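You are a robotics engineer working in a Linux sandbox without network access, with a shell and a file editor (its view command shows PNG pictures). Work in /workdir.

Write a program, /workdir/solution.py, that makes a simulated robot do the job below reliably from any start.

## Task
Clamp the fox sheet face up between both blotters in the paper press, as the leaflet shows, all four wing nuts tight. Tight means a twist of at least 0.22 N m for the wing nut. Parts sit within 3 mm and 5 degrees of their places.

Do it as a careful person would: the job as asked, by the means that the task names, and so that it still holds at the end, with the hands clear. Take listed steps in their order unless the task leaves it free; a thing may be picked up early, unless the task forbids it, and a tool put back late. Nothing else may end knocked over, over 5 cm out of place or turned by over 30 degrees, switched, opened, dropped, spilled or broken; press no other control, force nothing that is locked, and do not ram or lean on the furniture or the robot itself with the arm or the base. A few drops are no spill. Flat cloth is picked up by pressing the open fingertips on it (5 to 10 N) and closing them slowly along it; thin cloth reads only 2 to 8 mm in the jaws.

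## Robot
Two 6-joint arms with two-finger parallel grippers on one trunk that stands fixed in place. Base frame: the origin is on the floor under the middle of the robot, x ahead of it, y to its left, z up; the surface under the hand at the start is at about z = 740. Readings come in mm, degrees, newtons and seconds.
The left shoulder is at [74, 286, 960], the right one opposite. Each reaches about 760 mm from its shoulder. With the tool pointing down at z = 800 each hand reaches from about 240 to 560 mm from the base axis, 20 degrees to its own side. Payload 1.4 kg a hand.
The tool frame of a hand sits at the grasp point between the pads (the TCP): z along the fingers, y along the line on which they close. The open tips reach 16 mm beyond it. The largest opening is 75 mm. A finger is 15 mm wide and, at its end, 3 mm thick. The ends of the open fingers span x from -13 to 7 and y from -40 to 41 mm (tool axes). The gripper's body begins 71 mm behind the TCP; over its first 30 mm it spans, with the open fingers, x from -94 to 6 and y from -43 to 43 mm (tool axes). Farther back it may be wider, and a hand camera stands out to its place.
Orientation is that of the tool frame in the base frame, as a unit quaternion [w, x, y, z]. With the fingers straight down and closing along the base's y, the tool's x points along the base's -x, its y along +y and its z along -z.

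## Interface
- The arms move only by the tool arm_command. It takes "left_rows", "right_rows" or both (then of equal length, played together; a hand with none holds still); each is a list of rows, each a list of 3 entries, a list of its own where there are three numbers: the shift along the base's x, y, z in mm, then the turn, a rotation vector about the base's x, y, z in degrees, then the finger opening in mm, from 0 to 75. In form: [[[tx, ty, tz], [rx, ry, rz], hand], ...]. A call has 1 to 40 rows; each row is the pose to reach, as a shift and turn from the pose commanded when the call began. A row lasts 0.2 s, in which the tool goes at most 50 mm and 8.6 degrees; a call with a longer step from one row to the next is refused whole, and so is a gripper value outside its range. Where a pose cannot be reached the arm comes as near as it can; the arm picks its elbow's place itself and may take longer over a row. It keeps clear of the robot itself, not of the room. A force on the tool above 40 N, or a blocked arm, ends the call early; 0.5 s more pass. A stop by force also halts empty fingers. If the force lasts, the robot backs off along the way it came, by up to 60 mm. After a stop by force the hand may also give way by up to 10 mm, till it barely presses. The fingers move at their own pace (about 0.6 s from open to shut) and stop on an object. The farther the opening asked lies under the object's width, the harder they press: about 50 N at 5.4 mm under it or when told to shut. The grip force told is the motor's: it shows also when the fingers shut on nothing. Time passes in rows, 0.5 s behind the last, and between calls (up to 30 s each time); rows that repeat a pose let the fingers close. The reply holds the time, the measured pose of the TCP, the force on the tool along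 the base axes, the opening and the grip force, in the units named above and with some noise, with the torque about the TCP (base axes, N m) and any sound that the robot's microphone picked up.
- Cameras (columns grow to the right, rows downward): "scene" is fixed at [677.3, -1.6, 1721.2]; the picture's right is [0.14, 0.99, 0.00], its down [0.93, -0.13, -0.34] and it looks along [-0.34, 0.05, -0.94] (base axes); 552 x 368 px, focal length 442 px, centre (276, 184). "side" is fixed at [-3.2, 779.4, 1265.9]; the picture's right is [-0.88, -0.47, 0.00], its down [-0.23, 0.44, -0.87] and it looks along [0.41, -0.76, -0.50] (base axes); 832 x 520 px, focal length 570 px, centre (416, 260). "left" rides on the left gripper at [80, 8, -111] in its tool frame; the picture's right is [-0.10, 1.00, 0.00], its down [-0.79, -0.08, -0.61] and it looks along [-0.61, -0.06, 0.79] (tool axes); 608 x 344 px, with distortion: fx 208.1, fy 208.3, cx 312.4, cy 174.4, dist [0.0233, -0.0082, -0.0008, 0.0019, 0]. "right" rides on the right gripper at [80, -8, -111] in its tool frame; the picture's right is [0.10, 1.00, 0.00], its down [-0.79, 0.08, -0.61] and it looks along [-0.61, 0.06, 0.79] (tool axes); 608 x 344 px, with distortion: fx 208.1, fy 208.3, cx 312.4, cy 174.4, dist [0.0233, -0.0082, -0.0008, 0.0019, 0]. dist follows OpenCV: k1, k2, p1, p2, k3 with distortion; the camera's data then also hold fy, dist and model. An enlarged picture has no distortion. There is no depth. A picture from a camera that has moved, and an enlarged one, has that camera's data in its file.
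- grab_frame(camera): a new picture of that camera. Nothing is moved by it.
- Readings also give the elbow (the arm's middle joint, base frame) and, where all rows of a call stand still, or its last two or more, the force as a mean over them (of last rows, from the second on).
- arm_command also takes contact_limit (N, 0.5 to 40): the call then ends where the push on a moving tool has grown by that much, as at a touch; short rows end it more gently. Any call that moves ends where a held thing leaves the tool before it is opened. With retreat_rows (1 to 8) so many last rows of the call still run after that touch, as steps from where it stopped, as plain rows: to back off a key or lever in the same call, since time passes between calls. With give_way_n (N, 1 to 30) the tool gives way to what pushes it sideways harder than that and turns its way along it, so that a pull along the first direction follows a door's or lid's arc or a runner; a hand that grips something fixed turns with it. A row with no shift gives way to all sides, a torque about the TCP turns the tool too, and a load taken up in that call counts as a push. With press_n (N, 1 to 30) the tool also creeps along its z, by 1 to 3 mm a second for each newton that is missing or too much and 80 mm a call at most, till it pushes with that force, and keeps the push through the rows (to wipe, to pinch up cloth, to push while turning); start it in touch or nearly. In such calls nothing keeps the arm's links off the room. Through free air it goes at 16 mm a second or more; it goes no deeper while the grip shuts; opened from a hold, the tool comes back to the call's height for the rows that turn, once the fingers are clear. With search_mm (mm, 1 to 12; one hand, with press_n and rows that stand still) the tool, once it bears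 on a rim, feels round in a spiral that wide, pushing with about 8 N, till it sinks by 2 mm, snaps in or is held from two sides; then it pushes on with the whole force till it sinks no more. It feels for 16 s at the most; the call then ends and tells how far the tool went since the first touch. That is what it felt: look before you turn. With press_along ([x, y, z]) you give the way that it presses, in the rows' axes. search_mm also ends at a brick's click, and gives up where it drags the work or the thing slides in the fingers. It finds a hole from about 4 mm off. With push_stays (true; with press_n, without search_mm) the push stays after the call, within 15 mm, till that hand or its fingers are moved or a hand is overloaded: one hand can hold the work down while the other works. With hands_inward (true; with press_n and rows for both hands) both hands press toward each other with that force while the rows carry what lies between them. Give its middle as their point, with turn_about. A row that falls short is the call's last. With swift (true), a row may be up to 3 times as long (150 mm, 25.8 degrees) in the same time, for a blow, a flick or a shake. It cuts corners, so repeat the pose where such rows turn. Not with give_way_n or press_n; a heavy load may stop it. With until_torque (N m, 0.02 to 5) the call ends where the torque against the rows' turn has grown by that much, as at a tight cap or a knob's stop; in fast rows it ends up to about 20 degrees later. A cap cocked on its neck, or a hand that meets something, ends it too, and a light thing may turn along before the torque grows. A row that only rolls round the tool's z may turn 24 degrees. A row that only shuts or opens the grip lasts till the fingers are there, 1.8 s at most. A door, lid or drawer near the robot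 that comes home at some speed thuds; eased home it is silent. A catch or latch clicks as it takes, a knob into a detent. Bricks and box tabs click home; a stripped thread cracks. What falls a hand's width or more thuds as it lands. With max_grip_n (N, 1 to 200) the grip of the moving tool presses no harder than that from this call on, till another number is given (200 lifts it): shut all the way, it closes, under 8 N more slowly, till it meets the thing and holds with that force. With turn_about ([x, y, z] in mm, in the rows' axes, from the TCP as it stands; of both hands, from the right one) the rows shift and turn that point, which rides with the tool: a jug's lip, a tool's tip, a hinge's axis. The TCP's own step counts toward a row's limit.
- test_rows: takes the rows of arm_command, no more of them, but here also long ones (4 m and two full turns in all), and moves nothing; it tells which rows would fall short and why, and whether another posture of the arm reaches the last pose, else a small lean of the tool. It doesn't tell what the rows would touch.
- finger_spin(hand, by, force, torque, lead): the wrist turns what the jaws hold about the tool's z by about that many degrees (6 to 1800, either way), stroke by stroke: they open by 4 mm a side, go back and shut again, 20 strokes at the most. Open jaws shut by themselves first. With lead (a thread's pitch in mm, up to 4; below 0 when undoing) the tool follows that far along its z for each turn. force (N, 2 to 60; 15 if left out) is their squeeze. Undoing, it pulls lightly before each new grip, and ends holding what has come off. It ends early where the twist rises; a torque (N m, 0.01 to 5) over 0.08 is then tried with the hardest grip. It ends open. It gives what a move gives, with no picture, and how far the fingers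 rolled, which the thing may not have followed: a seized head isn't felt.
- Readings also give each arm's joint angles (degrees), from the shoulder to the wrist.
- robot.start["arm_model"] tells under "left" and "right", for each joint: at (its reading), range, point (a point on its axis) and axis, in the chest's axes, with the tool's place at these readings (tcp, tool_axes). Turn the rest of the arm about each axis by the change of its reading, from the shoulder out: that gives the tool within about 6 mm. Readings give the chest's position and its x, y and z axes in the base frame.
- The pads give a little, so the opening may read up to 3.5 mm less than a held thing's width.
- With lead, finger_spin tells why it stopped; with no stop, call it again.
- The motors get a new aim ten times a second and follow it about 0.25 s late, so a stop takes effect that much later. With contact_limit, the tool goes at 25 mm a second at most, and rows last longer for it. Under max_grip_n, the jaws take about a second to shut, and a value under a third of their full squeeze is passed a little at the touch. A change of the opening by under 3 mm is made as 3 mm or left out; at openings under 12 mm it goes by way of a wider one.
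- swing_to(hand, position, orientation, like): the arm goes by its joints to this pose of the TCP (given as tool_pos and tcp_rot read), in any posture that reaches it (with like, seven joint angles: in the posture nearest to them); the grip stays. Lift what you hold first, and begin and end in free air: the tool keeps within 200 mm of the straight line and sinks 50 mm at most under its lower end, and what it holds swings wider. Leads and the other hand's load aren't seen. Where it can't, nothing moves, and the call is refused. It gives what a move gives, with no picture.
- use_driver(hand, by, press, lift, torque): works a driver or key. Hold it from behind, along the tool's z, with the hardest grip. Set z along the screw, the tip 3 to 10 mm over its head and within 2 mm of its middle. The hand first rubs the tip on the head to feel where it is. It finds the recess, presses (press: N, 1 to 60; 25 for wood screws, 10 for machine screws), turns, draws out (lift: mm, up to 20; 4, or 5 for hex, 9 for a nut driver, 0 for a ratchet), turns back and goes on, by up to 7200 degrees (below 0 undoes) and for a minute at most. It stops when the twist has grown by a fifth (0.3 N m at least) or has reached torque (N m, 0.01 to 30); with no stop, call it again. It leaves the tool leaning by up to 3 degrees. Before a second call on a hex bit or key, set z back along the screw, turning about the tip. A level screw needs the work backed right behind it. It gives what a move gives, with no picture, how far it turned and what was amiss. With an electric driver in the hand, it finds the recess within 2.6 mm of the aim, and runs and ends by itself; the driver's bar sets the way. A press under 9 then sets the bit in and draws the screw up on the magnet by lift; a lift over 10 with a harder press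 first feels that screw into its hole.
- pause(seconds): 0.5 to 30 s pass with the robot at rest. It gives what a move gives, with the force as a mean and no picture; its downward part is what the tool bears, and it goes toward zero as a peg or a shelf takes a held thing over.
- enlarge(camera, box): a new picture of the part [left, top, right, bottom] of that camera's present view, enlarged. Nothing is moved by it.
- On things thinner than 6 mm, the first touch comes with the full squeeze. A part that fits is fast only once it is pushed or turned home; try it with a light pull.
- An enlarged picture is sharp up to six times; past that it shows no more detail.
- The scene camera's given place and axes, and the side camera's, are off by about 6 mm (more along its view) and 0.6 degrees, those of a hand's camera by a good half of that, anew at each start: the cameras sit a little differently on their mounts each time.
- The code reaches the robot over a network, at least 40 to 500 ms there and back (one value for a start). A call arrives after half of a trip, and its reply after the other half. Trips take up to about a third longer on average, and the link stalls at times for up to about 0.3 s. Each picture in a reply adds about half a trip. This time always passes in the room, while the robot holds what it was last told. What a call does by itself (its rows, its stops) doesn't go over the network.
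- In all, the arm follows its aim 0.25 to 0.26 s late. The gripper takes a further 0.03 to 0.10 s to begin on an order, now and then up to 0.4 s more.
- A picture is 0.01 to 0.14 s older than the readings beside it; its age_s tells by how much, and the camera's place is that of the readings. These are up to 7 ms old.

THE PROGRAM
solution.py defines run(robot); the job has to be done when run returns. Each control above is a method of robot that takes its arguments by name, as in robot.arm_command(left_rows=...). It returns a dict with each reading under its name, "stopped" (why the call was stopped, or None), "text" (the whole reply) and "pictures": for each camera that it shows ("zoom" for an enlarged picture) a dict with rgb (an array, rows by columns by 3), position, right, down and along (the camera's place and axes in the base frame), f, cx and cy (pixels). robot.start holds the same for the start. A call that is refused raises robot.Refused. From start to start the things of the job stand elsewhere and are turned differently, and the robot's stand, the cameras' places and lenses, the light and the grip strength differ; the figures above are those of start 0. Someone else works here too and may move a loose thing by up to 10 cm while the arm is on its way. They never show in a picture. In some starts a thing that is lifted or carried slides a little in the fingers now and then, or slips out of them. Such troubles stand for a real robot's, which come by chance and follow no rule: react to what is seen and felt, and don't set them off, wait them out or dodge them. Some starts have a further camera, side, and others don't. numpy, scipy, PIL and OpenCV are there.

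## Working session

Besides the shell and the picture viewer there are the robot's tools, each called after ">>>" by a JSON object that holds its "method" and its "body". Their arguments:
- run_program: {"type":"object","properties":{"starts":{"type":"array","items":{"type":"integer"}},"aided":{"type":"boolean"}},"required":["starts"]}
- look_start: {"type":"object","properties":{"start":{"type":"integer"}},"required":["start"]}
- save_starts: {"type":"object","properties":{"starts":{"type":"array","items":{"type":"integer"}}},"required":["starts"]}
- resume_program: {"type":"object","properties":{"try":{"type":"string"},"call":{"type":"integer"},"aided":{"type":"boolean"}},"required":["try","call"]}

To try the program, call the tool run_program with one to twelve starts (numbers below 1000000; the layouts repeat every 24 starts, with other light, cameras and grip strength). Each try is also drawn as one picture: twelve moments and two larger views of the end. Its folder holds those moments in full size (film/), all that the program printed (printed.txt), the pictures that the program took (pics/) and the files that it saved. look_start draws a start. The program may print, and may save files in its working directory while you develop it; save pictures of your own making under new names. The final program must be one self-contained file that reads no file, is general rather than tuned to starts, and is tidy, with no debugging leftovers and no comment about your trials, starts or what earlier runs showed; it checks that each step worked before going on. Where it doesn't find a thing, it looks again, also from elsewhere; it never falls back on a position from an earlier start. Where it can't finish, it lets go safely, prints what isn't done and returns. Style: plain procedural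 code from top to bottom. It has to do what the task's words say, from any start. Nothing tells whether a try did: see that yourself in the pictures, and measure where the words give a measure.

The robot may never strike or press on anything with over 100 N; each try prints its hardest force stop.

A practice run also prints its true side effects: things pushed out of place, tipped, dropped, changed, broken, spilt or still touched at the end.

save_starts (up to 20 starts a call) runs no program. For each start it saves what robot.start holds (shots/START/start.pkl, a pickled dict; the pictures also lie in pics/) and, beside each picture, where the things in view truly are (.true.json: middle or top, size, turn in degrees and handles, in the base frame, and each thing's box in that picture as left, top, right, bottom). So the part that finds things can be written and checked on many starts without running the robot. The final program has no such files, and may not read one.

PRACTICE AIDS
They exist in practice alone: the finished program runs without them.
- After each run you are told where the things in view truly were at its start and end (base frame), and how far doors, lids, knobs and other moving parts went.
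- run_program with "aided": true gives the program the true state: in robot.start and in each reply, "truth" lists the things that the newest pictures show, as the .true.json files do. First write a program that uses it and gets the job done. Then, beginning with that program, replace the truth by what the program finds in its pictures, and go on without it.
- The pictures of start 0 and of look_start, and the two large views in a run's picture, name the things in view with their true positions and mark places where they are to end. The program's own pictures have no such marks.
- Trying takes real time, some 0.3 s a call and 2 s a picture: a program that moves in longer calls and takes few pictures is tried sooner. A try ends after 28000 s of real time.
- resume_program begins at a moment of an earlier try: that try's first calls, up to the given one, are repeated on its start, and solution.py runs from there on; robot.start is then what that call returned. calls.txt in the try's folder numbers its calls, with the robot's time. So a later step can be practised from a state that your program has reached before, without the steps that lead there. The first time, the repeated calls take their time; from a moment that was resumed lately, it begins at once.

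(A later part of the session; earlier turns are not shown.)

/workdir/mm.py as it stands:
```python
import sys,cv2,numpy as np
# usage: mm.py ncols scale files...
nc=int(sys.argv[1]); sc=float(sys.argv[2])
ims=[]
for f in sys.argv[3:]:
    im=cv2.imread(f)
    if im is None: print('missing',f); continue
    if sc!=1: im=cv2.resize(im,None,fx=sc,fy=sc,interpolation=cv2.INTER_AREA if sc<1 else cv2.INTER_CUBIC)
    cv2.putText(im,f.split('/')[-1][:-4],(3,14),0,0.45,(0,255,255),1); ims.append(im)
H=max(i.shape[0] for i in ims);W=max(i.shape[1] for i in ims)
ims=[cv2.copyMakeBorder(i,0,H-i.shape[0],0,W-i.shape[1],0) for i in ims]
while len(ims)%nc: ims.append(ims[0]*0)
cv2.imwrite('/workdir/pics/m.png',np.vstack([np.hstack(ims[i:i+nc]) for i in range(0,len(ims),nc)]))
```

```bash
cd /workdir && cat src/c_vis.py && cat t73.py && cat t74.py && cat src/dev.py
```

```text
# ---------------------------------------------------------------- pictures

def camera_pose(picture):
    axes = np.c_[picture["right"], picture["down"], picture["along"]]
    return pose(Rotation.from_matrix(axes).as_matrix(), picture["position"])


def make_view(picture, T):
    """A picture from a camera at T; screens are bodies that hide things, decoys mark edges that are not to count."""
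    image = picture["rgb"].astype("f4")
    return SimpleNamespace(image=image, T=T, f=picture["f"], centre=np.array([picture["cx"], picture["cy"]]),
                           screens=[], decoys=np.zeros(image.shape[:2], "f4"))


def altered(view, **changes):
    return SimpleNamespace(**{**vars(view), **changes})


def project(view, P):
    Q = (np.asarray(P, float) - view.T[:3, 3]) @ view.T[:3, :3]
    return Q[..., :2] / np.maximum(Q[..., 2:], 1) * view.f + view.centre


def back_project(view, pixels, z):
    """Where the rays through the pixels meet the level z."""
    xy = (np.asarray(pixels, float) - view.centre) / view.f
    rays = np.concatenate([xy, np.ones_like(xy[..., :1])], -1) @ view.T[:3, :3].T
    return view.T[:3, 3] + rays * (z - view.T[2, 3]) / rays[..., 2:]


def sample(image, pixels):
    grid = (pixels.reshape(len(pixels), -1, 2) - 0.5).astype("f4")
    values = cv2.remap(image, grid, None, cv2.INTER_LINEAR, borderMode=cv2.BORDER_REPLICATE)
    return values.reshape(pixels.shape[:-1] + image.shape[2:])


def enlarged(camera, T, points, pad):
    """An enlarged picture, from a camera at pose T, that holds the points and pad mm round them."""
    whole = make_view(job.robot.start["pictures"][camera], T)
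    size = np.array(whole.image.shape[1::-1], float)
    points = np.reshape(points, (-1, 3))
    pixels = project(whole, points)
    border = pad * whole.f / max(60, apply(inv(T), points)[:, 2].mean())
    low, high = np.clip(pixels.min(0) - border, 0, size), np.clip(pixels.max(0) + border, 0, size)
    half = size / 2 * np.clip(((high - low) / size).max(), 1 / 6, 0.97)
    middle = np.clip((low + high) / 2, half, size - half)
    box = [int(round(v)) for v in np.r_[middle - half, middle + half]]
    return make_view(job.robot.enlarge(camera=camera, box=box)["pictures"]["zoom"], T)


def finger_bodies(arm):
    rim = np.array([[7, 0, 17], [-6, 0, 17], [7, 4, 17], [-6, 4, 17], [7, 17, -30], [7, 0, -30],
                    [-48, 0, -30], [-48, 8, -30]]) + arm.gap / 2 * Y
    return [apply(tool_pose(arm), rim * [1, side, 1]) for side in (1, -1)]


def arm_bodies(arm, q):
    """Convex bodies round the gripper, its camera and the forearm."""
    T, joints = true_pose(arm, q), chain(arm, q + arm.errors[:6])[0] + arm.errors[12:15]
    return [apply(T, block((52, 45), -200, -30) - 45 * X), apply(T, block((55, 20), -142, -100) + 55 * X),
            (joints[2:5, None] + 36 * np.vstack([np.eye(3), -np.eye(3)])).reshape(-1, 3)]


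def scene_view(points, pad):
    view = enlarged("scene", job.scene_pose, points, pad)
    for arm in job.arms:
        view.screens += finger_bodies(arm) + arm_bodies(arm, arm.q)
    return view


def hand_view(arm, points, pad):
    view = enlarged(arm.name, tool_pose(arm) @ camera_mount(arm), points, pad)
    view.screens = finger_bodies(arm)
    return view


def mark_decoy(view, outline, width):
    pixels = np.round(project(view, outline) - 0.5).astype("i4")
    cv2.polylines(view.decoys, [pixels], True, 1.0, int(width * pixels_per_mm(view, flat(*outline[0]))) + 1)


def in_sight(view, P, border=3):
    pixels = project(view, P)
    return ((pixels > border) & (pixels < np.array(view.image.shape[1::-1]) - border)).all(-1)


# ---------------------------------------------------------------- colours

def tints(colour):
    """Logarithms of red over green, blue over green, and green."""
    logs = np.log(colour + 4)
    return logs[..., 0] - logs[..., 1], logs[..., 2] - logs[..., 1], logs[..., 1]


def woody(colour):
    red, blue, _ = tints(colour)
    return ramp(red - blue, 0.10, 0.22) * ramp(red, 0.0, 0.06)


def brassy(colour):
    red, blue, _ = tints(colour)
    return ramp(-blue, 0.12, 0.35) * ramp(-blue - 1.5 * red, -0.05, 0.12)


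def bluish(colour):
    red, blue, _ = tints(colour)
    return ramp(blue - red, 0.2, 0.32) * ramp(blue, 0.04, 0.1)


def steely(colour):
    return ramp(colour[..., 2] / (colour[..., 0] + 10), 0.6, 0.85) * ramp(colour[..., 2], 40, 90)


def greenness(colour):
    red, blue, _ = tints(colour)
    return -red - blue / 2


def darkness(colour):
    return (5.5 - tints(colour)[2]) * (1 - woody(colour) / 4)


def contrast(a, b):
    return np.abs(a - b).sum(-1) / (a + b + 20).sum(-1)


# An edge rule rates the colours just inside, on and just outside a supposed edge.

def dark_line(inside, on, outside):
    sides = np.minimum(inside[..., 1], outside[..., 1])
    return np.clip((sides - on[..., 1]) / (sides + 10), 0, 1) * np.maximum(woody(inside), woody(outside))


def any_edge(inside, on, outside):
    return contrast(inside, outside)


def dark_inside(inside, on, outside):
    return np.maximum((outside - inside).sum(-1), 0) / (inside + outside + 20).sum(-1)


def dark_on_wood(inside, on, outside):
    (red, blue, _), (other_red, other_blue, _) = tints(outside), tints(inside)
    browner = ramp(red - blue - other_red + other_blue, 0.15, 0.3)
    return np.maximum(contrast(inside, outside) * browner, dark_inside(inside, on, outside) / 4)


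def grey_inside(inside, on, outside):
    less_green = (greenness(outside) - greenness(inside) - 0.04) * ramp(outside[..., 1], 15, 40) * (1 - woody(inside))
    return np.maximum(dark_inside(inside, on, outside), less_green / 2)


def green_inside(inside, on, outside):
    return contrast(inside, outside) * ramp(greenness(inside) - greenness(outside), 0, 0.08) * (1 - woody(outside))


def bluer(a, b):
    (red, blue, _), (other_red, other_blue, _) = tints(a), tints(b)
    return ramp(blue - red - other_blue + other_red, 0.05, 0.18) * ramp(blue - red, 0, 0.12)


def blue_inside(inside, on, outside):
    return contrast(inside, outside) * np.maximum(bluish(inside), bluer(inside, outside))


def blue_outside(inside, on, outside):
    return contrast(inside, outside) * bluer(outside, inside)


def shaded_outside(inside, on, outside):
    (red, blue, green), (other_red, other_blue, other_green) = tints(inside), tints(outside)
    step = green - np.minimum(other_green, tints(on)[2])
    return step * (1 - ramp(np.abs(blue - red - other_blue + other_red), 0.08, 0.16))


def brass_inside(inside, on, outside):
    return contrast(inside, outside) * np.maximum(brassy(inside) - 0.7 * brassy(outside), 0)


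from off import *
import pickle
out=pickle.load(open('t71.pkl','rb'))
show=lambda *a,**k:None
def fs(view,seat,tip,reach,gain,extra):
    if gain: view=altered(view,image=view.image*np.clip(gain/np.percentile(view.image[...,2],97),1,3.5))
    kind, spread = bare_stud(seat), [reach, reach, 0.4, 0.01, 0.01, 0.01]
    T, found = locate(view, kind, [flat(*tip)], reach, spread)
    if found < 0.8 and reach > 5:
        guesses = [flat(*tip + np.multiply(d, 0.7 * reach)) for d in itertools.product((0, -1, 1), (0, -1, 1), [0])]
        T, found = max((T, found), locate(view, kind, guesses, 0.4 * reach, spread, 9), key=lambda result: result[1])
    elif found<0.8 and extra:
        T, found = max((T, found), best_fit(view, kind, [flat(*tip)], 1.5, spread), key=lambda result: result[1])
    return '%5.1f %5.1f %.2f'%(*(T[:3,3]-tip)[:2],found)
load_state('runs/076_start150/state_washers.pkl')
for d,n,washer,fine,found,dv,b in out:
    if b<50 or found<0.42:
        v=load_view(d+'/dbg/'+n+'.pkl'); seat=SimpleNamespace(washer=washer or None)
        r=3 if fine else 18
        if not hasattr(v,'guess'): continue
        print(d[9:],n,int(washer),'f' if fine else 'w','b%3d'%b,' | '.join(fs(v,seat,v.guess,r,g,e) for g,e in((0,0),(0,1),(90,0),(90,1))))
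from off import *
import pickle
rows=pickle.load(open('t72.pkl','rb'))
R=[]
for d,n,b in rows:
    if b<0.1: R.append((b,0,0,0)); continue
    v=load_view(d+'/dbg/'+n+'.pkl')
    tip=back_project(v,np.array(v.image.shape[1::-1])/2,805.)
    guesses=[flat(*tip-z*Z,yaw) for yaw in range(0,180,15) for z in (6,)]
    T,found=locate(v,NUT,guesses,5,[5,5,0.02,0.02,0.02,8])
    R.append((b,found,np.linalg.norm((T[:3,3]-tip)[:2]),0))
R=np.array(R);np.save('t74.npy',R)
for name,s in(('mid',(R[:,0]>=0.1)&(R[:,0]<=0.25)),('old>0.25',R[:,0]>0.25)):
    if s.any(): print(name,s.sum(),[np.round(np.percentile(R[s,k],[0,2,10,50,90,98,100]),2) for k in (1,2)])
odd=[i for i in range(len(R)) if (R[i,0]>0.25 and (R[i,1]<0.6 or R[i,2]>5)) or (0.1<=R[i,0]<=0.25 and R[i,1]>0.4)]
for i in odd: print(rows[i][0][5:],rows[i][1],R[i,:3])
# development aids
import pickle, time, os
np.set_printoptions(precision=2, suppress=True, linewidth=200)
_n = [0]
def log(*a):
    with open('log.txt', 'a') as f:
        print('[%.0f #%d]' % (getattr(job, 'now', 0), getattr(job, 'calls', 0)), *[('%.2f' % x if isinstance(x, (float, np.floating)) else x) for x in a], file=f)
def overlay(view):
    im = np.ascontiguousarray(view.image[:, :, ::-1].astype('u1'))
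    v, uv, w, g = getattr(job, 'last_fit', (None,) * 4)
    if v is view:
        for p, gg, ww in zip(uv, g, w):
            if abs(p).max() < 5000: cv2.circle(im, (int(p[0]), int(p[1])), 1, (0, 255, 0) if gg > .3 else (0, 0, 255) if ww > .3 else (255, 0, 0), -1)
    return im
def show(name, view, *a, **extra):
    _n[0] += 1
    os.makedirs('dbg', exist_ok=True)
    f = 'dbg/%03d_%s' % (_n[0], name)
    cv2.imwrite(f + '.jpg', overlay(view), [1, 88])
    pickle.dump(dict(rgb=view.image.astype('u1'), T=view.T, f=view.f, centre=view.centre, screens=view.screens, tools=[tool_pose(x) for x in job.arms], gaps=[x.gap for x in job.arms], **extra), open(f + '.pkl', 'wb'))
    log(f[4:], *a)
def load_view(f):
    d = pickle.load(open(f, 'rb'))
    return SimpleNamespace(image=d['rgb'].astype('f4'), decoys=np.zeros(d['rgb'].shape[:2], 'f4'), **d)
class Spy:
    def __init__(s, r): s.r = r; s.start = r.start; s.Refused = r.Refused; job.calls = 0; job.truth = r.start.get('truth')
    def __getattr__(s, k):
        def call(**kw):
            job.calls += 1
            r = getattr(s.r, k)(**kw)
            job.now = r.get('time_s', getattr(job, 'now', 0))
            if r.get('truth'): job.truth = r['truth']
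            odd = [l for l in r['text'].split('\n') if not l.startswith(('time_s', 'left_', 'right_', 'chest', 'left joints', 'right joints', 'taken')) and 'times; it has' not in l]
            if odd: log('   >>', k, ' | '.join(odd)[:400])
            return r
        return call
KINDS = dict(NUT=NUT, WASHER=WASHER, PLATE=PLATE, BLOTTER=BLOTTER, FOX=FOX)
class _P(pickle.Pickler):
    def persistent_id(s, o):
        for k, v in KINDS.items():
            if o is v: return k
class _U(pickle.Unpickler):
    def persistent_load(s, k): return KINDS[k]
def snapshot(name):
    d = {k: v for k, v in vars(job).items() if k not in ('robot', 'last_fit', 'mishaps')}
    with open('state_%s.pkl' % name, 'wb') as f: _P(f).dump((d, job.robot.start))
    log('snapshot', name)
def load_state(f):
    d, start = _U(open(f, 'rb')).load()
    vars(job).update(d)
    for a in job.arms: a.burden = getattr(a, 'burden', 0 * Z)
    for k, v in dict(setbacks=0, chance=np.random.default_rng(0), home=None, stacked=3, surveyed=True, troubled=False, closed=job.plate.state=='laid').items():
        if not hasattr(job, k): setattr(job, k, v)
    if not hasattr(job, 'seats'): job.seats = new_seats()
    for seat in job.seats: seat.tight = getattr(seat, 'tight', False)
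    return start
def restore(robot, f):
    start = load_state(f); calls = job.calls
    now = robot.start
    job.mishaps = (Trouble, robot.Refused, ValueError, cv2.error)
    job.robot = Spy(robot); job.robot.start = start; job.calls = calls
    if 'left_tool_pos' in now: note(now)
def truth(name):
    return [t for t in job.truth if t['name'] == name]
def shot(name, cam, P, pad):
    if cam == 'side': v = enlarged('side', camera_pose(job.robot.start['pictures']['side']), P, pad)
    elif cam == 'scene': v = scene_view(P, pad)
    else: v = hand_view(cam, P, pad)
    show(name, v); return v
def record(arm, part, options):
    with open('moves.pkl', 'ab') as f: pickle.dump((arm.name, np.array([inverse(arm, T)[0] for T in part]), arm.q, arm.held and arm.held.kind.half[0], arm.force, arm.torque, arm.gap, list(options)), f)
def rel(*names):
    if not job.truth: return
    job.robot.grab_frame(camera='scene')
    if not truth('press base'): return log('TRUE no base')
    b=truth('press base')[0]
    log('TRUE',b['centre'][:2],b['yaw'],[(t['name'][-5:],np.subtract(t['centre'],b['centre']).tolist(),wrap(t['yaw']-b['yaw'],180),t['tilt']) for name in names for t in truth(name) if t['tilt'] not in (88,92) and t is not b])

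def resume(robot, name):
    import glob
    best = None
    for f in sorted(glob.glob('/workdir/runs/*/state_%s.pkl' % name))[::-1][:60]:
        d, _ = _U(open(f, 'rb')).load()
        miss = abs(d['now'] - robot.start['time_s'])
        if best is None or miss < best[0]: best = (miss, f)
        if miss < 1.2: break
    restore(robot, best[1]); log('RESUMED', best[1][14:], best[0])

def tr(name,near):
    job.robot.grab_frame(camera='scene')
    c=[t for t in job.truth if t['name']==name]
    if not c: log('TRUE none',name);return
    t=min(c,key=lambda t:np.linalg.norm(np.subtract(t['centre'],near)))
    log('TRUE',t['name'],t['centre'],t.get('yaw'),t.get('tilt'))
    return t

def probe(arm, seat):
    foot, gap, wings = come_to_nut(arm, seat)
    take_hub(arm, foot, wings_at(arm, foot, wings)[0])
    q0 = arm.q.copy(); c0 = inverse(arm, arm.command)[0]; out = []
    for k in range(1, 30):
        T = turned(forward(arm, c0), forward(arm, q0)[:3, 3], Z, -1.2 * k)
        send(arm, [T, T, T])
        out.append((round(float(q0[5] - arm.q[5]), 1), round(float(arm.torque[2]), 2)))
        if arm.torque[2] > 0.6: break
    log('PROBE', seat.index, out)
    send(arm, [forward(arm, arm.q)]); fingers(arm, NUT_OPENING)
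    log('PROBE went', wings - see_nut(arm, seat, foot, gap, wings + np.arange(0, 180, 15))[2])
    rise(arm, 35)
```

```bash
cd /workdir && cat src/g_grip.py && cat src/e_survey.py
```

```text
# ---------------------------------------------------------------- taking and holding

TIP_CORNERS = np.array([[6.0, 0, 17], [-5.5, 0, 17]])


def tips_round(point, R, level):
    """The tool pose with the very ends of the fingers round the point and down on the level."""
    T = pose(R, point - R @ [0.3 + 4 * -R[2, 0], 0, 13])
    return shifted(T, (level - apply(T, TIP_CORNERS)[:, 2].min()) * Z)


def room_along(arm, poses):
    return min(joints_for(arm, T)[1] for T in poses)


def off_trunk(arm, q, opening):
    """The room between the trunk and a hand that bears down at q, going by the readings as the robot itself does."""
    balls = tool_balls(shifted(forward(arm, q), -10 * Z), opening)
    return (box_distance(np.eye(4), TRUNK, balls[:, :3]) - balls[:, 3]).min()


def off_board_edge(T, ends):
    """The room between the board's edge and the ends of the fingers, where they go down to the table beside it."""
    tip = apply(T, 17 * Z)
    if tip[2] > BOARD_Z - 2 or over_board(tip, 0):
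        return 99
    return (box_distance(*obstacles()["board"], ends[:, :3] - (tip[2] - TABLE_Z) * Z) - ends[:, 3]).min()


def room_for(arm, T, opening, skip, load=None, lift=45):
    """How much room to spare the hand has at T and above it; the fingers' ends may be on the surface."""
    q, room = joints_for(arm, T)
    if room > 1:
        room = min(room, joints_for(arm, shifted(T, lift * Z))[1] + 1)
    if room <= 1:
        return room - 1
    balls = arm_balls(arm, q, opening, load)
    ends = np.linalg.norm(balls[:, :3] - apply(T, 17 * Z), axis=1) < opening / 2 + 22
    floors = ("table", "board", "base", "plate")
    return min(room - 1, clearance(balls[~ends], skip) - 5, 2 * clearance(balls[ends], tuple(skip) + floors) - 3,
               4 * clearance(balls[ends] + [0, 0, 7, 0], skip) - 6, 2 * off_board_edge(T, balls[ends]) - 3,
               off_trunk(arm, q, opening))


def to_floor(part):
    """Takes the arm's own error of height out of the pose in which its camera saw a part."""
    body = apply(part.T, np.vstack(part.kind.body))
    part.T = shifted(part.T, (floor_at(body, -3) - body[:, 2]).max() * Z)


def look_at(arm, part, reach):
    """Finds a washer or a nut anew with the hand's camera; tells whether it lies about as was thought."""
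    view = hand_view(arm, apply(part.T, np.vstack(part.kind.body)), max(reach, 10) + 4)
    T, found = locate_small(view, part.kind, apply(part.T, part.kind.middle), reach, [part.T])
    show("look", view, between(part.T, T), found, guess=part.T)  # DEV
    if found < 0.5:
        raise Trouble("a part is not where it was seen")
    change, part.T = between(part.T, T), T
    same = np.hypot(*change[:2]) < 16 and np.linalg.norm(change[3:]) < 20
    if not same:
        to_floor(part)
    return same


def rise(arm, height, speed=15):
    return glide(arm, shifted(tool_pose(arm), height * Z), speed=speed)


def push(arm, shift, speed=4):
    """Shifts the commanded pose, whatever the tool meets: the soft arm then presses or drags."""
    count = int(np.linalg.norm(shift) / speed) + 1
    return checked(send(arm, [shifted(arm.command, shift * (i + 1) / count) for i in range(count)]))


def bear_down(arm, T, depth=4):
    """Goes straight to T and on downward until the soft arm rests lightly on what is there."""
    checked(glide(arm, T, shifted(T, -depth * Z), speed=7))
    for _ in range(4):
        before = tool_pose(arm)[2, 3]
        if before > T[2, 3] - depth + 3.5 and arm.force[2] > 2.5:
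            return
        push(arm, -3 * Z)
        log("bear", tool_pose(arm)[2, 3] - T[2, 3], arm.force)  # DEV
        if before - tool_pose(arm)[2, 3] < 0.6:
            return


def take_hold(arm, part, width, slack=3.5):
    """Shuts the fingers on a part and notes how it lies in the hand."""
    gap = fingers(arm, 0)
    log("gap", gap, width)  # DEV
    if not width - slack - 1 < gap < width + 1.5:
        raise Trouble("the fingers did not close on the part as they should")
    arm.held, arm.hold, part.state = part, inv(tool_pose(arm)) @ part.T, "held"
    carry(arm, arm.hold)


def carry(arm, hold):
    half = arm.held.kind.half
    step = max(8, half.max() / 4)
    points = box_points(np.maximum(half - 3, 0), step) + arm.held.kind.middle
    arm.hold, arm.load = hold, np.c_[apply(hold, points), np.full(len(points), 3.0)]


def holder_of(part):
    return next(arm for arm in job.arms if arm.held is part)


def let_go(arm, opening, state="loose"):
    fingers(arm, opening)
    if arm.held:
        arm.held.T, arm.held.state = tool_pose(arm) @ arm.hold, state
    arm.held = arm.hold = arm.load = None


# ---------------------------------------------------------------- finding the things

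MAP = np.stack(np.meshgrid(np.arange(180, 820, 2.0), np.arange(-600, 820, 2.0), indexing="ij"), -1)
# Where the sheets stand in their rack, in the order in which they are laid.
SLOTS = [(BLOTTER, 2, 67), (FOX, 49, 57.5), (BLOTTER, -48, 67)]


def new_part(kind, T, state="loose"):
    return SimpleNamespace(kind=kind, T=T, state=state, offset=np.zeros(3))


def box_of(part):
    return part.T @ flat(*part.kind.middle), part.kind.half


def obstacles():
    """Boxes (pose, half sizes) round everything that the arms must keep clear of."""
    if not job.surveyed:
        return {"unknown": (flat(750, 0, 750), (500, 1200, 130))}
    boxes = {"trunk": (np.eye(4), TRUNK),
             "table": (job.board @ flat(200, 0, -58), (410, 1200, 50)),
             "board": (job.board @ flat(0, 0, -20), (*BOARD, 20)),
             "leaflet": (job.board @ pose(rot(Y, 31), [255, 60, 120]), (6, 270, 165)),
             "shirts": (job.board @ flat(100, -850, 40), (250, 380, 60)),
             "base": (job.base @ flat(0, 0, -11), (*PRESS, 11)),
             "rack": (job.rack @ flat(0, 0, 14), (50, 70, 14))}
    for i, stud in enumerate(STUDS):
        boxes["stud%d" % i] = (job.base @ flat(*stud + STUD_HEIGHT / 2 * Z), (4, 4, STUD_HEIGHT / 2))
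    if job.plate.state != "held":
        boxes["plate"] = (job.plate.T @ flat(0, 0, PLATE_THICK / 2), (*PRESS, PLATE_THICK / 2))
        boxes["handle"] = (job.plate.T @ flat(0, 0, HANDLE_TOP / 2), (*HANDLE, HANDLE_TOP / 2))
    for part in job.sheets + job.washers + job.nuts:
        if part.state != "held":
            boxes[name_of(part)] = box_of(part)
    return boxes


def name_of(part):
    return "handle" if part is job.plate else "part%d" % id(part)


def map_points(z):
    return np.dstack([MAP, np.full(MAP.shape[:2], z)])


def top_down(view, z):
    """The view drawn as a map of the level z, and which of the map's cells it shows."""
    return sample(view.image, project(view, map_points(z))), in_sight(view, map_points(z))


def masked_mean(values, mask, kernel):
    total, weight = (cv2.filter2D(a.astype("f4"), -1, kernel.astype("f4"), borderType=cv2.BORDER_CONSTANT)
                     for a in (values * mask, mask))
    return total / np.maximum(weight, 0.5 * kernel.sum())


def peaks(score, apart, count):
    """Map cells of the highest scores, at least so many mm apart."""
    score, cells = score.copy(), []
    for _ in range(count):
        cell = np.unravel_index(score.argmax(), score.shape)
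        if score[cell] > 0:
            cells.append(cell)
        score[np.linalg.norm(MAP - MAP[cell], axis=2) < apart] = 0
    return cells


def rectangles(evidence, half, z, yaws, allowed, count):
    """Poses of the rectangles that best match a map of evidence for (1) and against (-1) them."""
    reach = 2 * int(np.hypot(*half) / 2) + 20
    offsets = np.stack(np.meshgrid(*[np.arange(-reach, reach + 1, 2.0)] * 2, indexing="ij"), -1)
    scores = []
    for yaw in yaws:
        beyond = (np.abs(offsets @ rot(Z, yaw)[:2, :2]) - half).max(-1)
        kernel = np.where(beyond < 0, 1, -1.0 * (beyond < 18)).astype("f4")
        scores.append(cv2.filter2D(evidence.astype("f4"), -1, kernel, borderType=cv2.BORDER_CONSTANT))
    scores = np.array(scores)
    return [flat(*MAP[cell], z, yaws[scores[:, cell[0], cell[1]].argmax()])
            for cell in peaks(scores.max(0) * allowed, 150, count)]


def over_board(points, margin):
    return (np.abs(apply(inv(job.board), points)[..., :2]) < np.add(BOARD, margin)).all(-1)


def find_board(view):
    image, shown = top_down(view, BOARD_Z)
    bare = shown & (woody(image) < 0.2) & (bluish(image) < 0.2) & (image[..., 1] > 30)
    near = (np.abs(MAP - [490, 100]) < [200, 350]).all(-1)
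    table, board = np.percentile(greenness(image)[bare & near], [15, 85])
    evidence = (2 * ramp(greenness(image), table, board) - 1) * bare
    boards = rectangles(evidence, BOARD, BOARD_Z, np.arange(-8, 8.1, 1), near, 1)
    if not boards:
        raise Trouble("the drawing board was not found")
    rim = [along_sides(corners(BOARD), 40) + (green_inside,)]
    job.board = fit(view, boards[0], rim, [10, 10, 0.01, 0.01, 0.01, 2], [6, 4, 2])[0]


def wooden_rectangles(view):
    image, shown = top_down(view, 762)
    wood = np.maximum(woody(image), bluish(image) * (job.sheets[0].state == "laid"))
    evidence = (2 * wood - 1) * shown * (apply(inv(job.board), map_points(762))[..., 0] > -BOARD[0] - 25)
    return rectangles(evidence, PRESS, 762, np.arange(0, 180, 5), over_board(map_points(762), 60), 3)


def whole_board(margin):
    return apply(job.board, corners(np.add(BOARD, margin)))


def locate_base(view, guess, reach):
    return locate(view, BASE, swivelled(guess, (0, -4, 4)), reach, [30, 30, 30, 5, 5, 5])


def locate_plate(view, guess, reach):
    """The plate as it lies like the guess, or tilted from that where this fits clearly better."""
    kind = COVERED_PLATE if job.closed else PLATE
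    guesses = nudged(best_overlaps(view, kind, swivelled(guess, (0, -4, 4, -8, 8)), reach)[0])
    level, level_fit = best_fit(view, kind, guesses, 5, [30, 30, 3, 0.3, 0.3, 5], 0.94)
    tilted, tilted_fit = best_fit(view, kind, [level] + guesses, 5, [30, 30, 4, 3, 3, 5], max(0.85, level_fit - 0.02))
    return (tilted, tilted_fit) if tilted_fit > level_fit + 0.03 else (level, level_fit)


def find_base(view):
    """The base by the outline on its top; once its height is known, also by its rim, as sheets hide that outline."""
    for T in wooden_rectangles(view):
        close, T = scene_view(apply(T, corners(PRESS)), 35), levelled(T, BASE_Z)
        if job.base is None:
            base, found = locate_base(close, T, 30)
        else:
            base, found = locate(close, RIMMED_BASE, swivelled(T, (0, -4, 4)), 30, [30, 30, 0.02, 0.02, 0.02, 5])
        show("base", close, T[:3, 3], found)  # DEV
        if found > 0.6:
            return base
    return None


def find_plate(view):
    """The plate on the board or, once it is laid, on the press; it is first sought where it was last."""
    laid, best = job.plate.state == "laid", (None, 0.6)
    guesses = [T @ flat(0, 0, 0, turn) for T in wooden_rectangles(view) for turn in (0, 90)]
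    for T in guesses if job.plate.T is None else [job.plate.T] + guesses:
        if best[1] < 0.8 and (laid or np.linalg.norm((T - job.base)[:2, 3]) > 120):
            close = scene_view(apply(T, corners(PRESS)), 35)
            plate, found = locate_plate(close, levelled(T, job.plate.T[2, 3] if laid else BOARD_Z), 30)
            show("plate", close, T[:3, 3], found)  # DEV
            best = (plate, found) if found > best[1] else best
    return best[0]


def slot_pose(rack, index):
    kind, y, z = SLOTS[index]
    return rack @ pose(rot(X, 2 if kind is FOX else -2) @ np.c_[-X, Z, Y], [0, y, z])


def find_rack(view):
    """Finds the rack by the blotters that stand in it; returns its pose or None."""
    standing = [i for i in (0, 2) if job.sheets[i].state == "racked"]
    blotters = make_kind([apply(slot_pose(np.eye(4), i), BLOTTER.body[0]) for i in standing], bluish, blue_inside, 5)
    image, shown = top_down(view, 830)
    allowed = shown & over_board(map_points(830), 30) & (box_distance(job.base, (*PRESS, 99), map_points(830)) > 30)
    for cell in peaks(cv2.GaussianBlur((bluish(image) * allowed).astype("f4"), (0, 0), 20), 100, 2):
        guesses = [flat(*MAP[cell], BOARD_Z, yaw) @ flat(*-blotters.middle * [1, 1, 0]) for yaw in range(-24, 25, 4)]
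        close = scene_view(apply(guesses[6], np.vstack(blotters.body)), 45)
        rack, found = locate(close, blotters, guesses, 45, [30, 30, 2, 1, 1, 5])
        show("rack", close, rack[:3, 3], heading(rack[:3, 0]), found)  # DEV
        if found > 0.35:
            return levelled(rack, BOARD_Z)
    return None


def hidden_by_things(view, z, on_plate):
    """Which cells of the map of the level z are covered by the large things or hidden behind them."""
    bodies = [apply(job.plate.T, PLATE.body[1]), apply(job.rack, block((70, 70), 0, 28))]
    bodies += [apply(sheet.T, sheet.kind.body[0]) for sheet in job.sheets if sheet.state == "racked"]
    bodies += [apply(job.base, cylinder(20, 0, 45) + stud) for stud in STUDS]
    bodies += [] if on_plate else [apply(job.base, BASE.body[0]), apply(job.plate.T, PLATE.body[0])]
    mask = np.zeros(view.image.shape[:2], "u1")
    for body in bodies + view.screens:
        if apply(inv(view.T), body)[:, 2].min() > 20:
            cv2.fillConvexPoly(mask, cv2.convexHull(project(view, body).astype("i4")), 1)
    return sample(mask.astype("f4"), project(view, map_points(z))) > 0.1


def over_plate(points):
    return (np.abs(apply(inv(job.plate.T), points)[..., :2]) < PRESS).all(-1)


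def floor_at(points, margin=0):
    """The height of what bears things at these points, with the board grown by the margin."""
    level = np.where(over_board(points, margin), BOARD_Z, TABLE_Z)
    return np.where(over_plate(points), job.plate.T[2, 3] + PLATE_THICK, level)


def resting(kind, R, point, level):
    """The pose of a part that is turned as R and rests on the level with its middle over the point."""
    T = pose(R, point - R @ kind.middle)
    return shifted(T, (level - apply(T, np.vstack(kind.body))[:, 2].min()) * Z)


def resting_poses(kind, point):
    """Groups of the ways in which a nut or a washer can lie at this place, the likeliest first."""
    levels = sorted({float(floor_at(point, margin)) for margin in (-14, 14)}, reverse=True)
    if kind is NUT:
        return [[resting(kind, rot(Z, yaw) @ rot(X, -tilt), point, level)
                 for tilt in tilts for yaw in range(0, 360 if tilt % 180 else 180, 15)]
                for level in levels for tilts in ((0, 90), (121, 180))]
    poses = [resting(kind, np.eye(3), point, level) for level in levels]
    local = apply(inv(job.board), point)
    for axis in np.flatnonzero(np.abs(np.abs(local[:2]) - BOARD) < 14):
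        across = np.cross(Z, job.board[:3, axis] * np.sign(local[axis]))
        poses += [pose(rot(across, tilt), [*point[:2], BOARD_Z + 1.5]) for tilt in (22, 40)]
    on_rim = [rot(Z, yaw) @ rot(X, 90) for yaw in range(0, 180, 15)]
    return [poses, [resting(kind, R, point, level) for level in levels for R in on_rim]]


def press_in_front(view, point):
    """The body of the press, if that can hide a part which stands beside it at this point."""
    eye, spot = apply(inv(job.base), [view.T[:3, 3], point])[:, :2]
    beside = np.abs(spot) > PRESS
    if not beside.any() or (beside & (eye * np.sign(spot) > PRESS)).any():
        return []
    return [apply(job.base, block(PRESS, -17, (stack_height(3) + PLATE_THICK) * job.closed))]


def locate_small(view, kind, point, reach, likely=()):
    """The pose of a nut or a washer near the point, and how well it fits both the view and what it rests on.

    A hand's camera knows its own height less well than the fixed one, so it also goes by the part's apparent size.
    """
    def rated(guess, spread):
        T, found = best_fit(view, kind, [guess], 1 + reach / 6, spread)
        body = apply(T, np.vstack(kind.body))
        sunk, floating = (floor_at(body, -3) - body[:, 2]).max(), (body[:, 2] - floor_at(body, 3)).min()
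        return T, found - 0.3 * ramp(max(sunk, floating) - doubt, 0, 4)

    view.screens = view.screens + press_in_front(view, point)
    give = 4 if kind is NUT else 2 if floor_at(point, -14) == floor_at(point, 14) else 10
    doubt, depth, levels = (3, 1.5, [0]) if view.T[2, 3] > 1400 else (18, 5, [0, -10, 10])
    best = (None, -1.0)
    for guesses in [[shifted(T, z * Z)] for T in likely for z in levels] + resting_poses(kind, point):
        for guess in best_overlaps(view, kind, guesses, reach)[:4] + guesses[:1]:
            T, found = rated(guess, [20, 20, depth if tilt_of(guess) < 150 else 1.5, give, give, 15])
            best = (T, found) if found > best[1] + 0.03 else best
            if best[1] > 0.85:
                break
        if best[1] > 0.85:
            break
    else:
        leaning, found = rated(best[0], [20, 20, 2 * depth, 20, 20, 15])
        best = (leaning, found) if found > best[1] + 0.12 else best
    fit(view, best[0], kind, [0.01] * 6, [2])  # DEV
    return (best[0] @ pose(FLIP, 0 * Z), best[1]) if kind is WASHER and tilt_of(best[0]) > 110 else best


def credit(view, kind, T):
    """How far a fit counts: a streak of shade has the shape of a washer on its rim, but runs on beyond its ends."""
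    if kind is NUT or tilt_of(T) < 55:
        return 1.0
    along = unit(np.cross(T[:3, 2], Z))
    patches = T[:3, 3] + np.outer([-16, 16, -7, 7], along)[:, None] + box_points((2, 2, 0), 2)
    colours = sample(view.image, project(view, patches)).mean(1)
    return 0.55 + 0.25 * ramp(contrast(colours[:2], colours[2:]).min(), 0.08, 0.25)


def plainly_seen(sightings):
    return [T for T, found in sightings if found > 0.7]


def find_small(view, look, kind, sightings, on_plate):
    """Adds to the sightings (pose, fit) the nuts or washers that the view shows, each rated by a closer look."""
    z = job.plate.T[2, 3] + PLATE_THICK + 6 if on_plate else BOARD_Z + 6
    image, shown = top_down(view, z)
    shown &= ~hidden_by_things(view, z, on_plate) & (over_plate(map_points(z)) == on_plate)
    radius = np.hypot(*np.mgrid[-30:31:2, -30:31:2])
    inner = 10 if kind is WASHER else 14
    values = kind.likeness(image)
    score = (masked_mean(values, shown, radius < inner)
             - masked_mean(values, shown, (radius > inner + 4) & (radius < inner + 12)))
    if kind is WASHER and not on_plate:
        score *= 1 - ramp(cv2.blur(brassy(image).astype("f4"), (9, 9)), 0.05, 0.2)
    ahead = apply(inv(job.board), map_points(z))[..., 0]
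    allowed = shown & over_board(map_points(z), 130) & (ahead > -BOARD[0] - 45) & (ahead < BOARD[0] + 22)
    for cell in peaks((score - 0.08) * allowed, 20, 14):
        known = plainly_seen(sightings)
        if len(known) >= 4 or any(np.linalg.norm(MAP[cell] - apply(T, kind.middle)[:2]) < 14 for T in known):
            continue
        point = np.r_[MAP[cell], z]
        close = look(point, 35)
        T, found = locate_small(close, kind, point, 14)
        found *= credit(close, kind, T)
        show("small", close, MAP[cell], score[cell], T[:3, 3], tilt_of(T), found)  # DEV
        same = [np.linalg.norm((T - other)[:3, 3]) < 12 for other, _ in sightings]
        if found > max([0.55] + [rival[1] for rival in itertools.compress(sightings, same)]):
            sightings[:] = [sighting for sighting, replaced in zip(sightings, same) if not replaced] + [(T, found)]


def viewpoints():
    """Wide views of the board, each with a way to look closer: from the fixed camera, then from the hands."""
    for _ in range(2):
        yield scene_view(whole_board(100), 0), scene_view
    for arm, y in ((job.arms[0], 430), (job.arms[0], 130), (job.arms[1], -130), (job.arms[1], -330)):
        if not arm.held:
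            travel(arm, pose(pointing_down(0, -3), [335, y, 925]), 75)
            yield hand_view(arm, whole_board(100), 0), lambda points, pad: hand_view(arm, points, pad)
            park(arm)


def search(finder, name):
    """Finds a large thing roughly in one of the wide views, and exactly with the fixed camera."""
    for view, _ in viewpoints():
        for arm in job.arms:
            park(arm)
        T = finder(view)
        if T is not None:
            return T
    raise Trouble("the %s was not found" % name)


def search_small(kind, parts, everywhere):
    """Finds the loose washers or nuts anew; where more are sighted than there can be, the plainest count."""
    parts[:] = [part for part in parts if part.state != "loose"]
    sightings = [(part.T, np.inf) for part in parts]
    for view, look in viewpoints():
        for on_plate in (False, True):
            if len(plainly_seen(sightings)) < 4:
                find_small(view, look, kind, sightings, on_plate)
        if len(plainly_seen(sightings)) >= 4 or not everywhere:
            break
    sightings.sort(key=lambda sighting: -sighting[1])
    parts += [new_part(kind, T) for T, _ in sightings[len(parts):4]]


def press_parts():
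    return [part for part in job.sheets + [job.plate] + job.washers + job.nuts if part.state in ("laid", "on")]


def press_is_at(base):
    """Notes a new place of the base and of all that is on it; the base looks the same from both ends."""
    base = base @ flat(0, 0, 0, 180 * (base[:3, 0] @ job.base[:3, 0] < 0))
    for part in press_parts():
        part.T = base @ inv(job.base) @ part.T
    job.base = base


def level_camera():
    """Finds the board and the base, and corrects the fixed camera so that the base is level and at its height."""
    find_board(scene_view(map_points(BOARD_Z)[::30, ::30], 0))
    base = search(find_base, "press base")
    job.base = levelled(base, BASE_Z)
    job.scene_pose = job.base @ inv(base) @ job.scene_pose
    find_board(scene_view(whole_board(100), 0))


def survey():
    """Finds all the things where they are now."""
    for arm in job.arms:
        park(arm)
    if job.base is None:
        level_camera()
    elif job.plate.state == "laid":
        plate = levelled(search(find_plate, "press"), BASE_Z)
        press_is_at(plate)
    else:
        press_is_at(levelled(search(find_base, "press base"), BASE_Z))
    if job.plate.state == "loose":
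        job.plate.T = search(find_plate, "plate")
    if job.sheets[2].state == "racked":
        job.rack = search(find_rack, "rack of sheets")
    for i, sheet in enumerate(job.sheets):
        sheet.T = slot_pose(job.rack, i) if sheet.state == "racked" else sheet.T
    if job.closed:
        check_studs()
    search_small(WASHER, job.washers, job.plate.state == "laid")
    search_small(NUT, job.nuts, job.plate.state == "laid")
    job.surveyed = True
```

```bash
cd /workdir && python3 - <<'E'
import pickle,numpy as np
np.set_printoptions(precision=2,suppress=True)
rows=pickle.load(open('t72.pkl','rb'));R=np.load('t74.npy')
print(len(rows))
for (d,n,b),r in zip(rows,R):
    if b>0.1 and (r[1]<0.62 or 'start150' in d): print(d[5:],n,r[:3])
E
cat t72.py | head -30; cat src/d_shapes.py | sed -n 1,213p
```

```text
1168
060_start91 253_census [0.38 0.31 4.97]
060_start91 302_census [0.38 0.29 6.21]
060_start91 319_census [0.45 0.   4.38]
060_start91 322_census [0.36 0.   1.  ]
060_start91 332_census [0.48 0.   1.63]
060_start91 335_census [0.16 0.   6.66]
060_start91 345_census [0.58 0.   0.  ]
060_start91 358_census [0.49 0.   2.13]
060_start91 361_census [0.15 0.   3.6 ]
060_start91 380_census [0.5  0.38 6.17]
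060_start91 397_census [0.57 0.   3.27]
060_start91 400_census [0.12 0.   4.52]
060_start91 423_census [0.48 0.   4.98]
060_start91 426_census [0.13 0.   7.68]
060_start91 455_census [0.55 0.38 6.18]
060_start91 457_census [0.12 0.12 4.93]
060_start91 468_census [0.5  0.   1.25]
060_start91 471_census [0.12 0.   5.61]
060_start91 481_census [0.55 0.   5.57]
060_start91 484_census [0.15 0.   4.83]
061_start98 166_census [0.12 0.07 4.28]
061_start99 144_census [0.12 0.03 8.95]
061_start99 147_census [0.11 0.09 1.74]
064_start113 164_census [0.5  0.17 9.44]
064_start113 269_census [0.5  0.26 0.75]
064_start113 270_census [ 0.5   0.39 10.42]
064_start113 409_census [0.45 0.34 8.92]
064_start113 411_census [0.51 0.26 2.78]
064_start113 412_census [ 0.38  0.48 14.18]
064_start115 308_census [0.88 0.6  1.49]
074_start123 166_census [ 0.2   0.1  11.19]
074_start123 167_census [0.12 0.1  6.23]
074_start123 228_census [0.12 0.08 9.38]
074_start137 374_census [0.77 0.59 1.9 ]
074_start144 095_census [0.12 0.07 6.69]
076_start147 137_census [0.12 0.07 8.18]
076_start150 284_census [0.5  0.95 2.58]
076_start150 285_census [0.88 0.93 3.93]
076_start150 286_census [0.5  0.18 7.81]
076_start150 290_census [0.5  0.94 2.55]
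076_start150 291_census [0.88 0.93 3.94]
076_start150 292_census [0.5  0.18 7.76]
076_start150 296_census [0.5  0.95 2.58]
076_start150 297_census [0.88 0.92 3.94]
076_start150 298_census [0.5  0.14 8.53]
076_start150 302_census [0.5  0.95 2.56]
076_start150 303_census [0.88 0.91 3.93]
076_start150 304_census [0.5  0.19 7.79]
076_start150 308_census [0.5  0.95 2.58]
076_start150 309_census [0.88 0.93 3.94]
076_start150 310_census [0.5  0.15 7.95]
076_start150 314_census [0.5  0.95 2.56]
076_start150 315_census [0.88 0.92 3.94]
076_start150 316_census [0.5  0.15 4.54]
076_start150 320_census [0.5  0.96 2.56]
076_start150 321_census [0.88 0.92 3.93]
076_start150 322_census [0.5  0.17 7.81]
076_start150 326_census [0.5  0.94 2.57]
076_start150 327_census [0.88 0.92 3.94]
076_start150 328_census [0.5  0.13 6.59]
076_start150 332_census [0.5  0.96 2.57]
076_start150 333_census [0.88 0.93 3.94]
076_start150 334_census [0.5  0.19 7.75]
076_start150 338_census [0.5  0.95 2.58]
076_start150 339_census [0.88 0.92 3.94]
076_start150 340_census [0.5  0.18 7.78]
076_start150 344_census [0.5  0.96 2.56]
076_start150 345_census [0.88 0.92 3.94]
076_start150 346_census [0.5  0.16 7.87]
076_start150 350_census [0.5  0.95 2.57]
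076_start150 351_census [0.88 0.93 3.93]
076_start150 352_census [0.5  0.14 7.84]
from off import *
import glob,sys,re,os
rows=[]
for d in sorted(sum([glob.glob('runs/%s_start*'%a) for a in sys.argv[1:]],[])):
    for l in open(d+'/log.txt'):
        m=re.search(r' (\d+_census) (\d) ([\d.]+)',l)
        if m:
            v=load_view(d+'/dbg/'+m[1]+'.pkl'); rows.append((d,m[1],float(m[3]),v))
print(len(rows))
import pickle
pickle.dump([(d,n,b) for d,n,b,v in rows],open('t72.pkl','wb'))
# ---------------------------------------------------------------- shapes

def corners(half, z=0.0):
    a, b = half[:2]
    return np.array([[a, b, z], [-a, b, z], [-a, -b, z], [a, -b, z]], float)


def along_sides(points, count, closed=True):
    """Points on the sides of a polygon and the directions of these sides."""
    starts, ends = (points, np.roll(points, -1, 0)) if closed else (points[:-1], points[1:])
    share = ((np.arange(count) + 0.5) / count)[:, None]
    P = starts[:, None] + (ends - starts)[:, None] * share
    return P.reshape(-1, 3), np.repeat(unit(ends - starts), count, 0)


def circle(centre, radius, count):
    angles = np.arange(count) * 2 * np.pi / count
    outward = np.c_[np.cos(angles), np.sin(angles), 0 * angles]
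    return centre + radius * outward, np.cross(Z, outward)


def cylinder(radius, low, high):
    return np.vstack([circle(z * Z, radius, 32)[0] for z in (low, high)])


def block(half, low, high):
    return np.vstack([corners(half, low), corners(half, high)])


def picture_plane(eye, P, middle):
    """P as seen from the eye, in mm across the line of sight to the middle; anticlockwise stays so."""
    back = unit(eye - middle)
    across = unit(np.cross([0.6, 0.8, 0] if abs(back[2]) > 0.7 else Z, back))
    Q = (P - eye) @ np.c_[across, np.cross(back, across), back]
    return Q[:, :2] * np.linalg.norm(eye - middle) / np.maximum(-Q[:, 2:], 1)


def rim_of(points):
    return cv2.convexHull(points.astype("f4"), returnPoints=False)[:, 0]


def uncovered(eye, P, parts, margin):
    """Which of the points lie outside the outlines of the convex parts."""
    free, spots = np.ones(len(P), bool), picture_plane(eye, P, P.mean(0))
    for part in parts:
        rim = picture_plane(eye, part, P.mean(0))
        rim = rim[rim_of(rim)]
        side = unit(np.roll(rim, -1, 0) - rim)
        free &= ((spots[:, None] - rim) * np.c_[side[:, 1], -side[:, 0]]).sum(2).max(1) > margin
    return free


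def silhouette(eye, parts, step):
    """Points and directions on the outline of a body made of convex parts."""
    points, directions = [], []
    for i, part in enumerate(parts):
        rim = part[rim_of(picture_plane(eye, part, part.mean(0)))]
        sides = np.roll(rim, -1, 0) - rim
        ends = np.cumsum(np.linalg.norm(sides, axis=1))
        marks = np.arange(step / 2, ends[-1], step)
        side = np.searchsorted(ends, marks)
        D = unit(sides[side])
        P = rim[side] + sides[side] - D * (ends[side] - marks)[:, None]
        free = uncovered(eye, P, parts[:i] + parts[i + 1:], step / 3)
        points.append(P[free])
        directions.append(D[free])
    return np.vstack(points), np.vstack(directions)


def make_kind(body, likeness, rule, step, marks=()):
    """A kind of part: convex pieces, the look of its outline, and edges marked on its top."""
    points = np.vstack(body)
    return SimpleNamespace(body=body, likeness=likeness, rule=rule, step=step, marks=marks,
                           middle=(points.max(0) + points.min(0)) / 2, half=np.ptp(points, axis=0) / 2)


WING = np.array([[x, y, z] for y in (-1.8, 1.8) for x, z in
                 ((5.9, 2.3), (13.2, 4.4), (19.8, 12.6), (17.3, 20.2), (11.6, 20.2), (6.1, 10.1))])
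NUT = make_kind([cylinder(7.9, 0, 10.3), WING, WING * [-1, 1, 1]], brassy, brass_inside, 1.2,
                [circle(10.3 * Z, 4.35, 20) + (dark_inside,)])
WASHER = make_kind([cylinder(11, -4, 4)], darkness, grey_inside, 1.5, [circle(4 * Z, 4.4, 20) + (any_edge,)])
COVERED_WASHER = make_kind(WASHER.body, darkness, dark_on_wood, 1)
PLATE = make_kind([block(PRESS, 0, PLATE_THICK), block(HANDLE, PLATE_THICK, HANDLE_TOP)], woody, any_edge, 8,
                  [circle(stud + PLATE_THICK * Z, 5, 12) + (dark_inside,) for stud in STUDS])
COVERED_PLATE = make_kind(PLATE.body, woody, any_edge, 8)
BASE = make_kind([block(PRESS, -17, 0)], woody, None, 8, [along_sides(corners(OUTLINE), 30) + (dark_line,)])
RIMMED_BASE = make_kind(BASE.body, woody, any_edge, 8, BASE.marks)
BLOTTER = make_kind([block((83, 62), -1, 1)], bluish, blue_inside, 5)
FOX = make_kind([block((74, 52.5), -0.3, 0.3)], None, any_edge, 5)


def edges_of(kind, eye):
    """The edges (points, directions, rule) that a part shows to an eye given in its own axes."""
    edges = [silhouette(eye, kind.body, kind.step) + (kind.rule,)] if kind.rule else []
    for P, D, rule in kind.marks:
        if unit(eye - P[0])[2] > 0.3:
            free = uncovered(eye, P, kind.body[1:], kind.step / 3)
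            edges.append((P[free], D[free], rule))
    return edges


# ---------------------------------------------------------------- fitting shapes to pictures

def pixels_and_normals(view, T, P, D):
    """The pixels of the points P, which run anticlockwise along D as seen, and their outward normals."""
    pixels = project(view, apply(T, P))
    tangent = unit(project(view, apply(T, P + 0.1 * D)) - pixels)
    return pixels, np.c_[-tangent[:, 1], tangent[:, 0]]


def find_edges(view, T, P, D, rule, span):
    """Seeks edges up to span pixels across the projected points: their places, normals and strengths."""
    pixels, normal = pixels_and_normals(view, T, P, D)
    steps = np.arange(-int(2 * span) - 5, int(2 * span) + 6) / 2
    spots = (pixels[:, None, None] + steps[:, None, None] * normal[:, None, None]
             + np.array([[-1.5], [0], [1.5]]) * (normal[:, ::-1] * [1, -1])[:, None, None])
    profile = sample(view.image, spots).mean(2)
    score, steps = rule(profile[:, :-8], profile[:, 4:-4], profile[:, 8:]), steps[4:-4]
    crests = score[:, 1:-1] * (score[:, 1:-1] >= np.maximum(score[:, :-2], score[:, 2:]))
    crests *= sample(view.decoys, spots[:, 5:-5, 1]) < 0.5
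    best, each = np.argmax(crests * (1 - 0.6 * (steps[1:-1] / span) ** 2), 1), np.arange(len(P))
    a, b, c = (score[each, best + i] for i in range(3))
    offset = steps[best + 1] + 0.25 * np.clip((a - c) / (a - 2 * b + c - 1e-9), -1, 1)
    if rule is not dark_line:
        across = profile[each[:, None], best[:, None] + np.arange(11)]
        change = across[:, -1:] - across[:, :1]
        mix = ((across - across[:, :1]) * change).sum(2) / ((change ** 2).sum(2) + 1)
        offset = steps[best + 1] + (5.5 - np.clip(mix, 0, 1).sum(1)) / 2
    return pixels + offset[:, None] * normal, normal, ramp(crests[each, best], 0.025, 0.1)


def fit(view, T, shape, spread, spans, prior=None):
    """Moves the pose T until the shape's edges lie on those in the view.

    The shape is a kind of part or a list of edges; spread tells how far the pose may leave
    the prior. Returns the pose and the share of the visible edge points that were found.
    """
    prior, stiffness = T if prior is None else prior, 1 / np.square(spread)
    for span in spans:
        seen, total = [], 0
        for P, D, rule in shape if isinstance(shape, list) else edges_of(shape, apply(inv(T), view.T[:3, 3])):
            total += len(P)
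            if len(P):
                shown = in_sight(view, apply(T, P)) & uncovered(view.T[:3, 3], apply(T, P), view.screens, 0.5)
                shown &= sample(view.decoys, project(view, apply(T, P))) < 0.5
                if shown.any():
                    seen.append((P[shown],) + find_edges(view, T, P[shown], D[shown], rule, span))
        if not seen:
            return T, 0.0
        P, spots, normal, strength = (np.concatenate(column) for column in zip(*seen))

        def misses(U):
            return ((project(view, apply(U, P)) - spots) * normal).sum(1)

        for step in range(6):
            miss = misses(T)
            J = np.array([misses(twisted(T, 0.01 * e)) - miss for e in np.eye(6)]).T / 0.01
            scale = max(0.8, 0.7 * span * 0.6 ** step)
            weight = strength / (1 + (miss / scale) ** 2) ** 2 / max(1, scale) ** 2
            T = twisted(T, -np.linalg.solve(J.T @ (J * weight[:, None]) + np.diag(stiffness),
                                            J.T @ (weight * miss) + between(prior, T) * stiffness))
    slack = max(1.5, 0.25 * pixels_per_mm(view, T))
    job.last_fit = view, spots, strength, strength * (np.abs(misses(T)) < slack)  # DEV
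    return T, float(np.sum(strength * (np.abs(misses(T)) < slack)) / max(len(P), 0.4 * total))


def pixels_per_mm(view, T):
    return view.f / max(50, apply(inv(view.T), T[:3, 3])[2])


def best_overlaps(view, kind, guesses, reach):
    """The guesses, each moved level by up to reach mm to where it covers the most likeness; best first."""
    scale = pixels_per_mm(view, guesses[0])
    step = max(1.0, reach * scale / 15)
    shifts = np.stack(np.meshgrid(*[np.arange(-15, 16) * step] * 2), -1).reshape(-1, 1, 2)
    likeness = cv2.GaussianBlur(kind.likeness(view.image).astype("f4"), (0, 0), 0.6 * step)
    depth, rated = max(1.3 * step, kind.step * scale * 0.7), []
    for T in guesses:
        outline = silhouette(apply(inv(T), view.T[:3, 3]), kind.body, 2 * kind.step)
        pixels, normal = pixels_and_normals(view, T, *outline)
        inner, outer = (sample(likeness, pixels + side * depth * normal + shifts) for side in (-1, 1))
        score = np.clip(inner - outer, -0.4, 0.4).mean(1)
        spot = project(view, T[:3, 3]) + shifts[score.argmax(), 0]
        rated.append((score.max(), pose(T[:3, :3], back_project(view, spot, T[2, 3]))))
    return [T for score, T in sorted(rated, key=lambda r: -r[0])]


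def best_fit(view, kind, guesses, reach, spread, enough=0.85):
    """The best of the fits that begin at the guesses and seek edges up to reach mm away."""
    first = max(4, min(22, reach * pixels_per_mm(view, guesses[0])))
    spans = [first, 0.6 * first + 1, 0.3 * first + 1.5, 3, 2]
    best = (guesses[0], -1.0)
    for T in guesses:
        best = max(best, fit(view, T, kind, spread, spans), key=lambda result: result[1])
        if best[1] > enough:
            break
    fit(view, best[0], kind, spread, [2])  # DEV
    return best


def locate(view, kind, guesses, reach, spread, tries=3):
    """The pose of a part that lies within reach mm of one of the guesses, and how well it fits."""
    return best_fit(view, kind, best_overlaps(view, kind, guesses, reach)[:tries], 1 + reach / 6, spread)


def nudged(T):
    return [T @ flat(x, y, 0) for x, y in ((0, 0), (4, 0), (-4, 0), (0, 4), (0, -4))]


def swivelled(T, angles):
    return [pose(rot(Z, a) @ T[:3, :3], T[:3, 3]) for a in angles]
```

```bash
cd /workdir && python3 mm.py 4 0.5 runs/060_start91/dbg/{253,319,345,455}_census.jpg runs/064_start113/dbg/{164,270,409,412}_census.jpg runs/064_start115/dbg/308_census.jpg runs/074_start137/dbg/374_census.jpg runs/076_start150/dbg/{285,286}_census.jpg
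```

```text
(no output)
```

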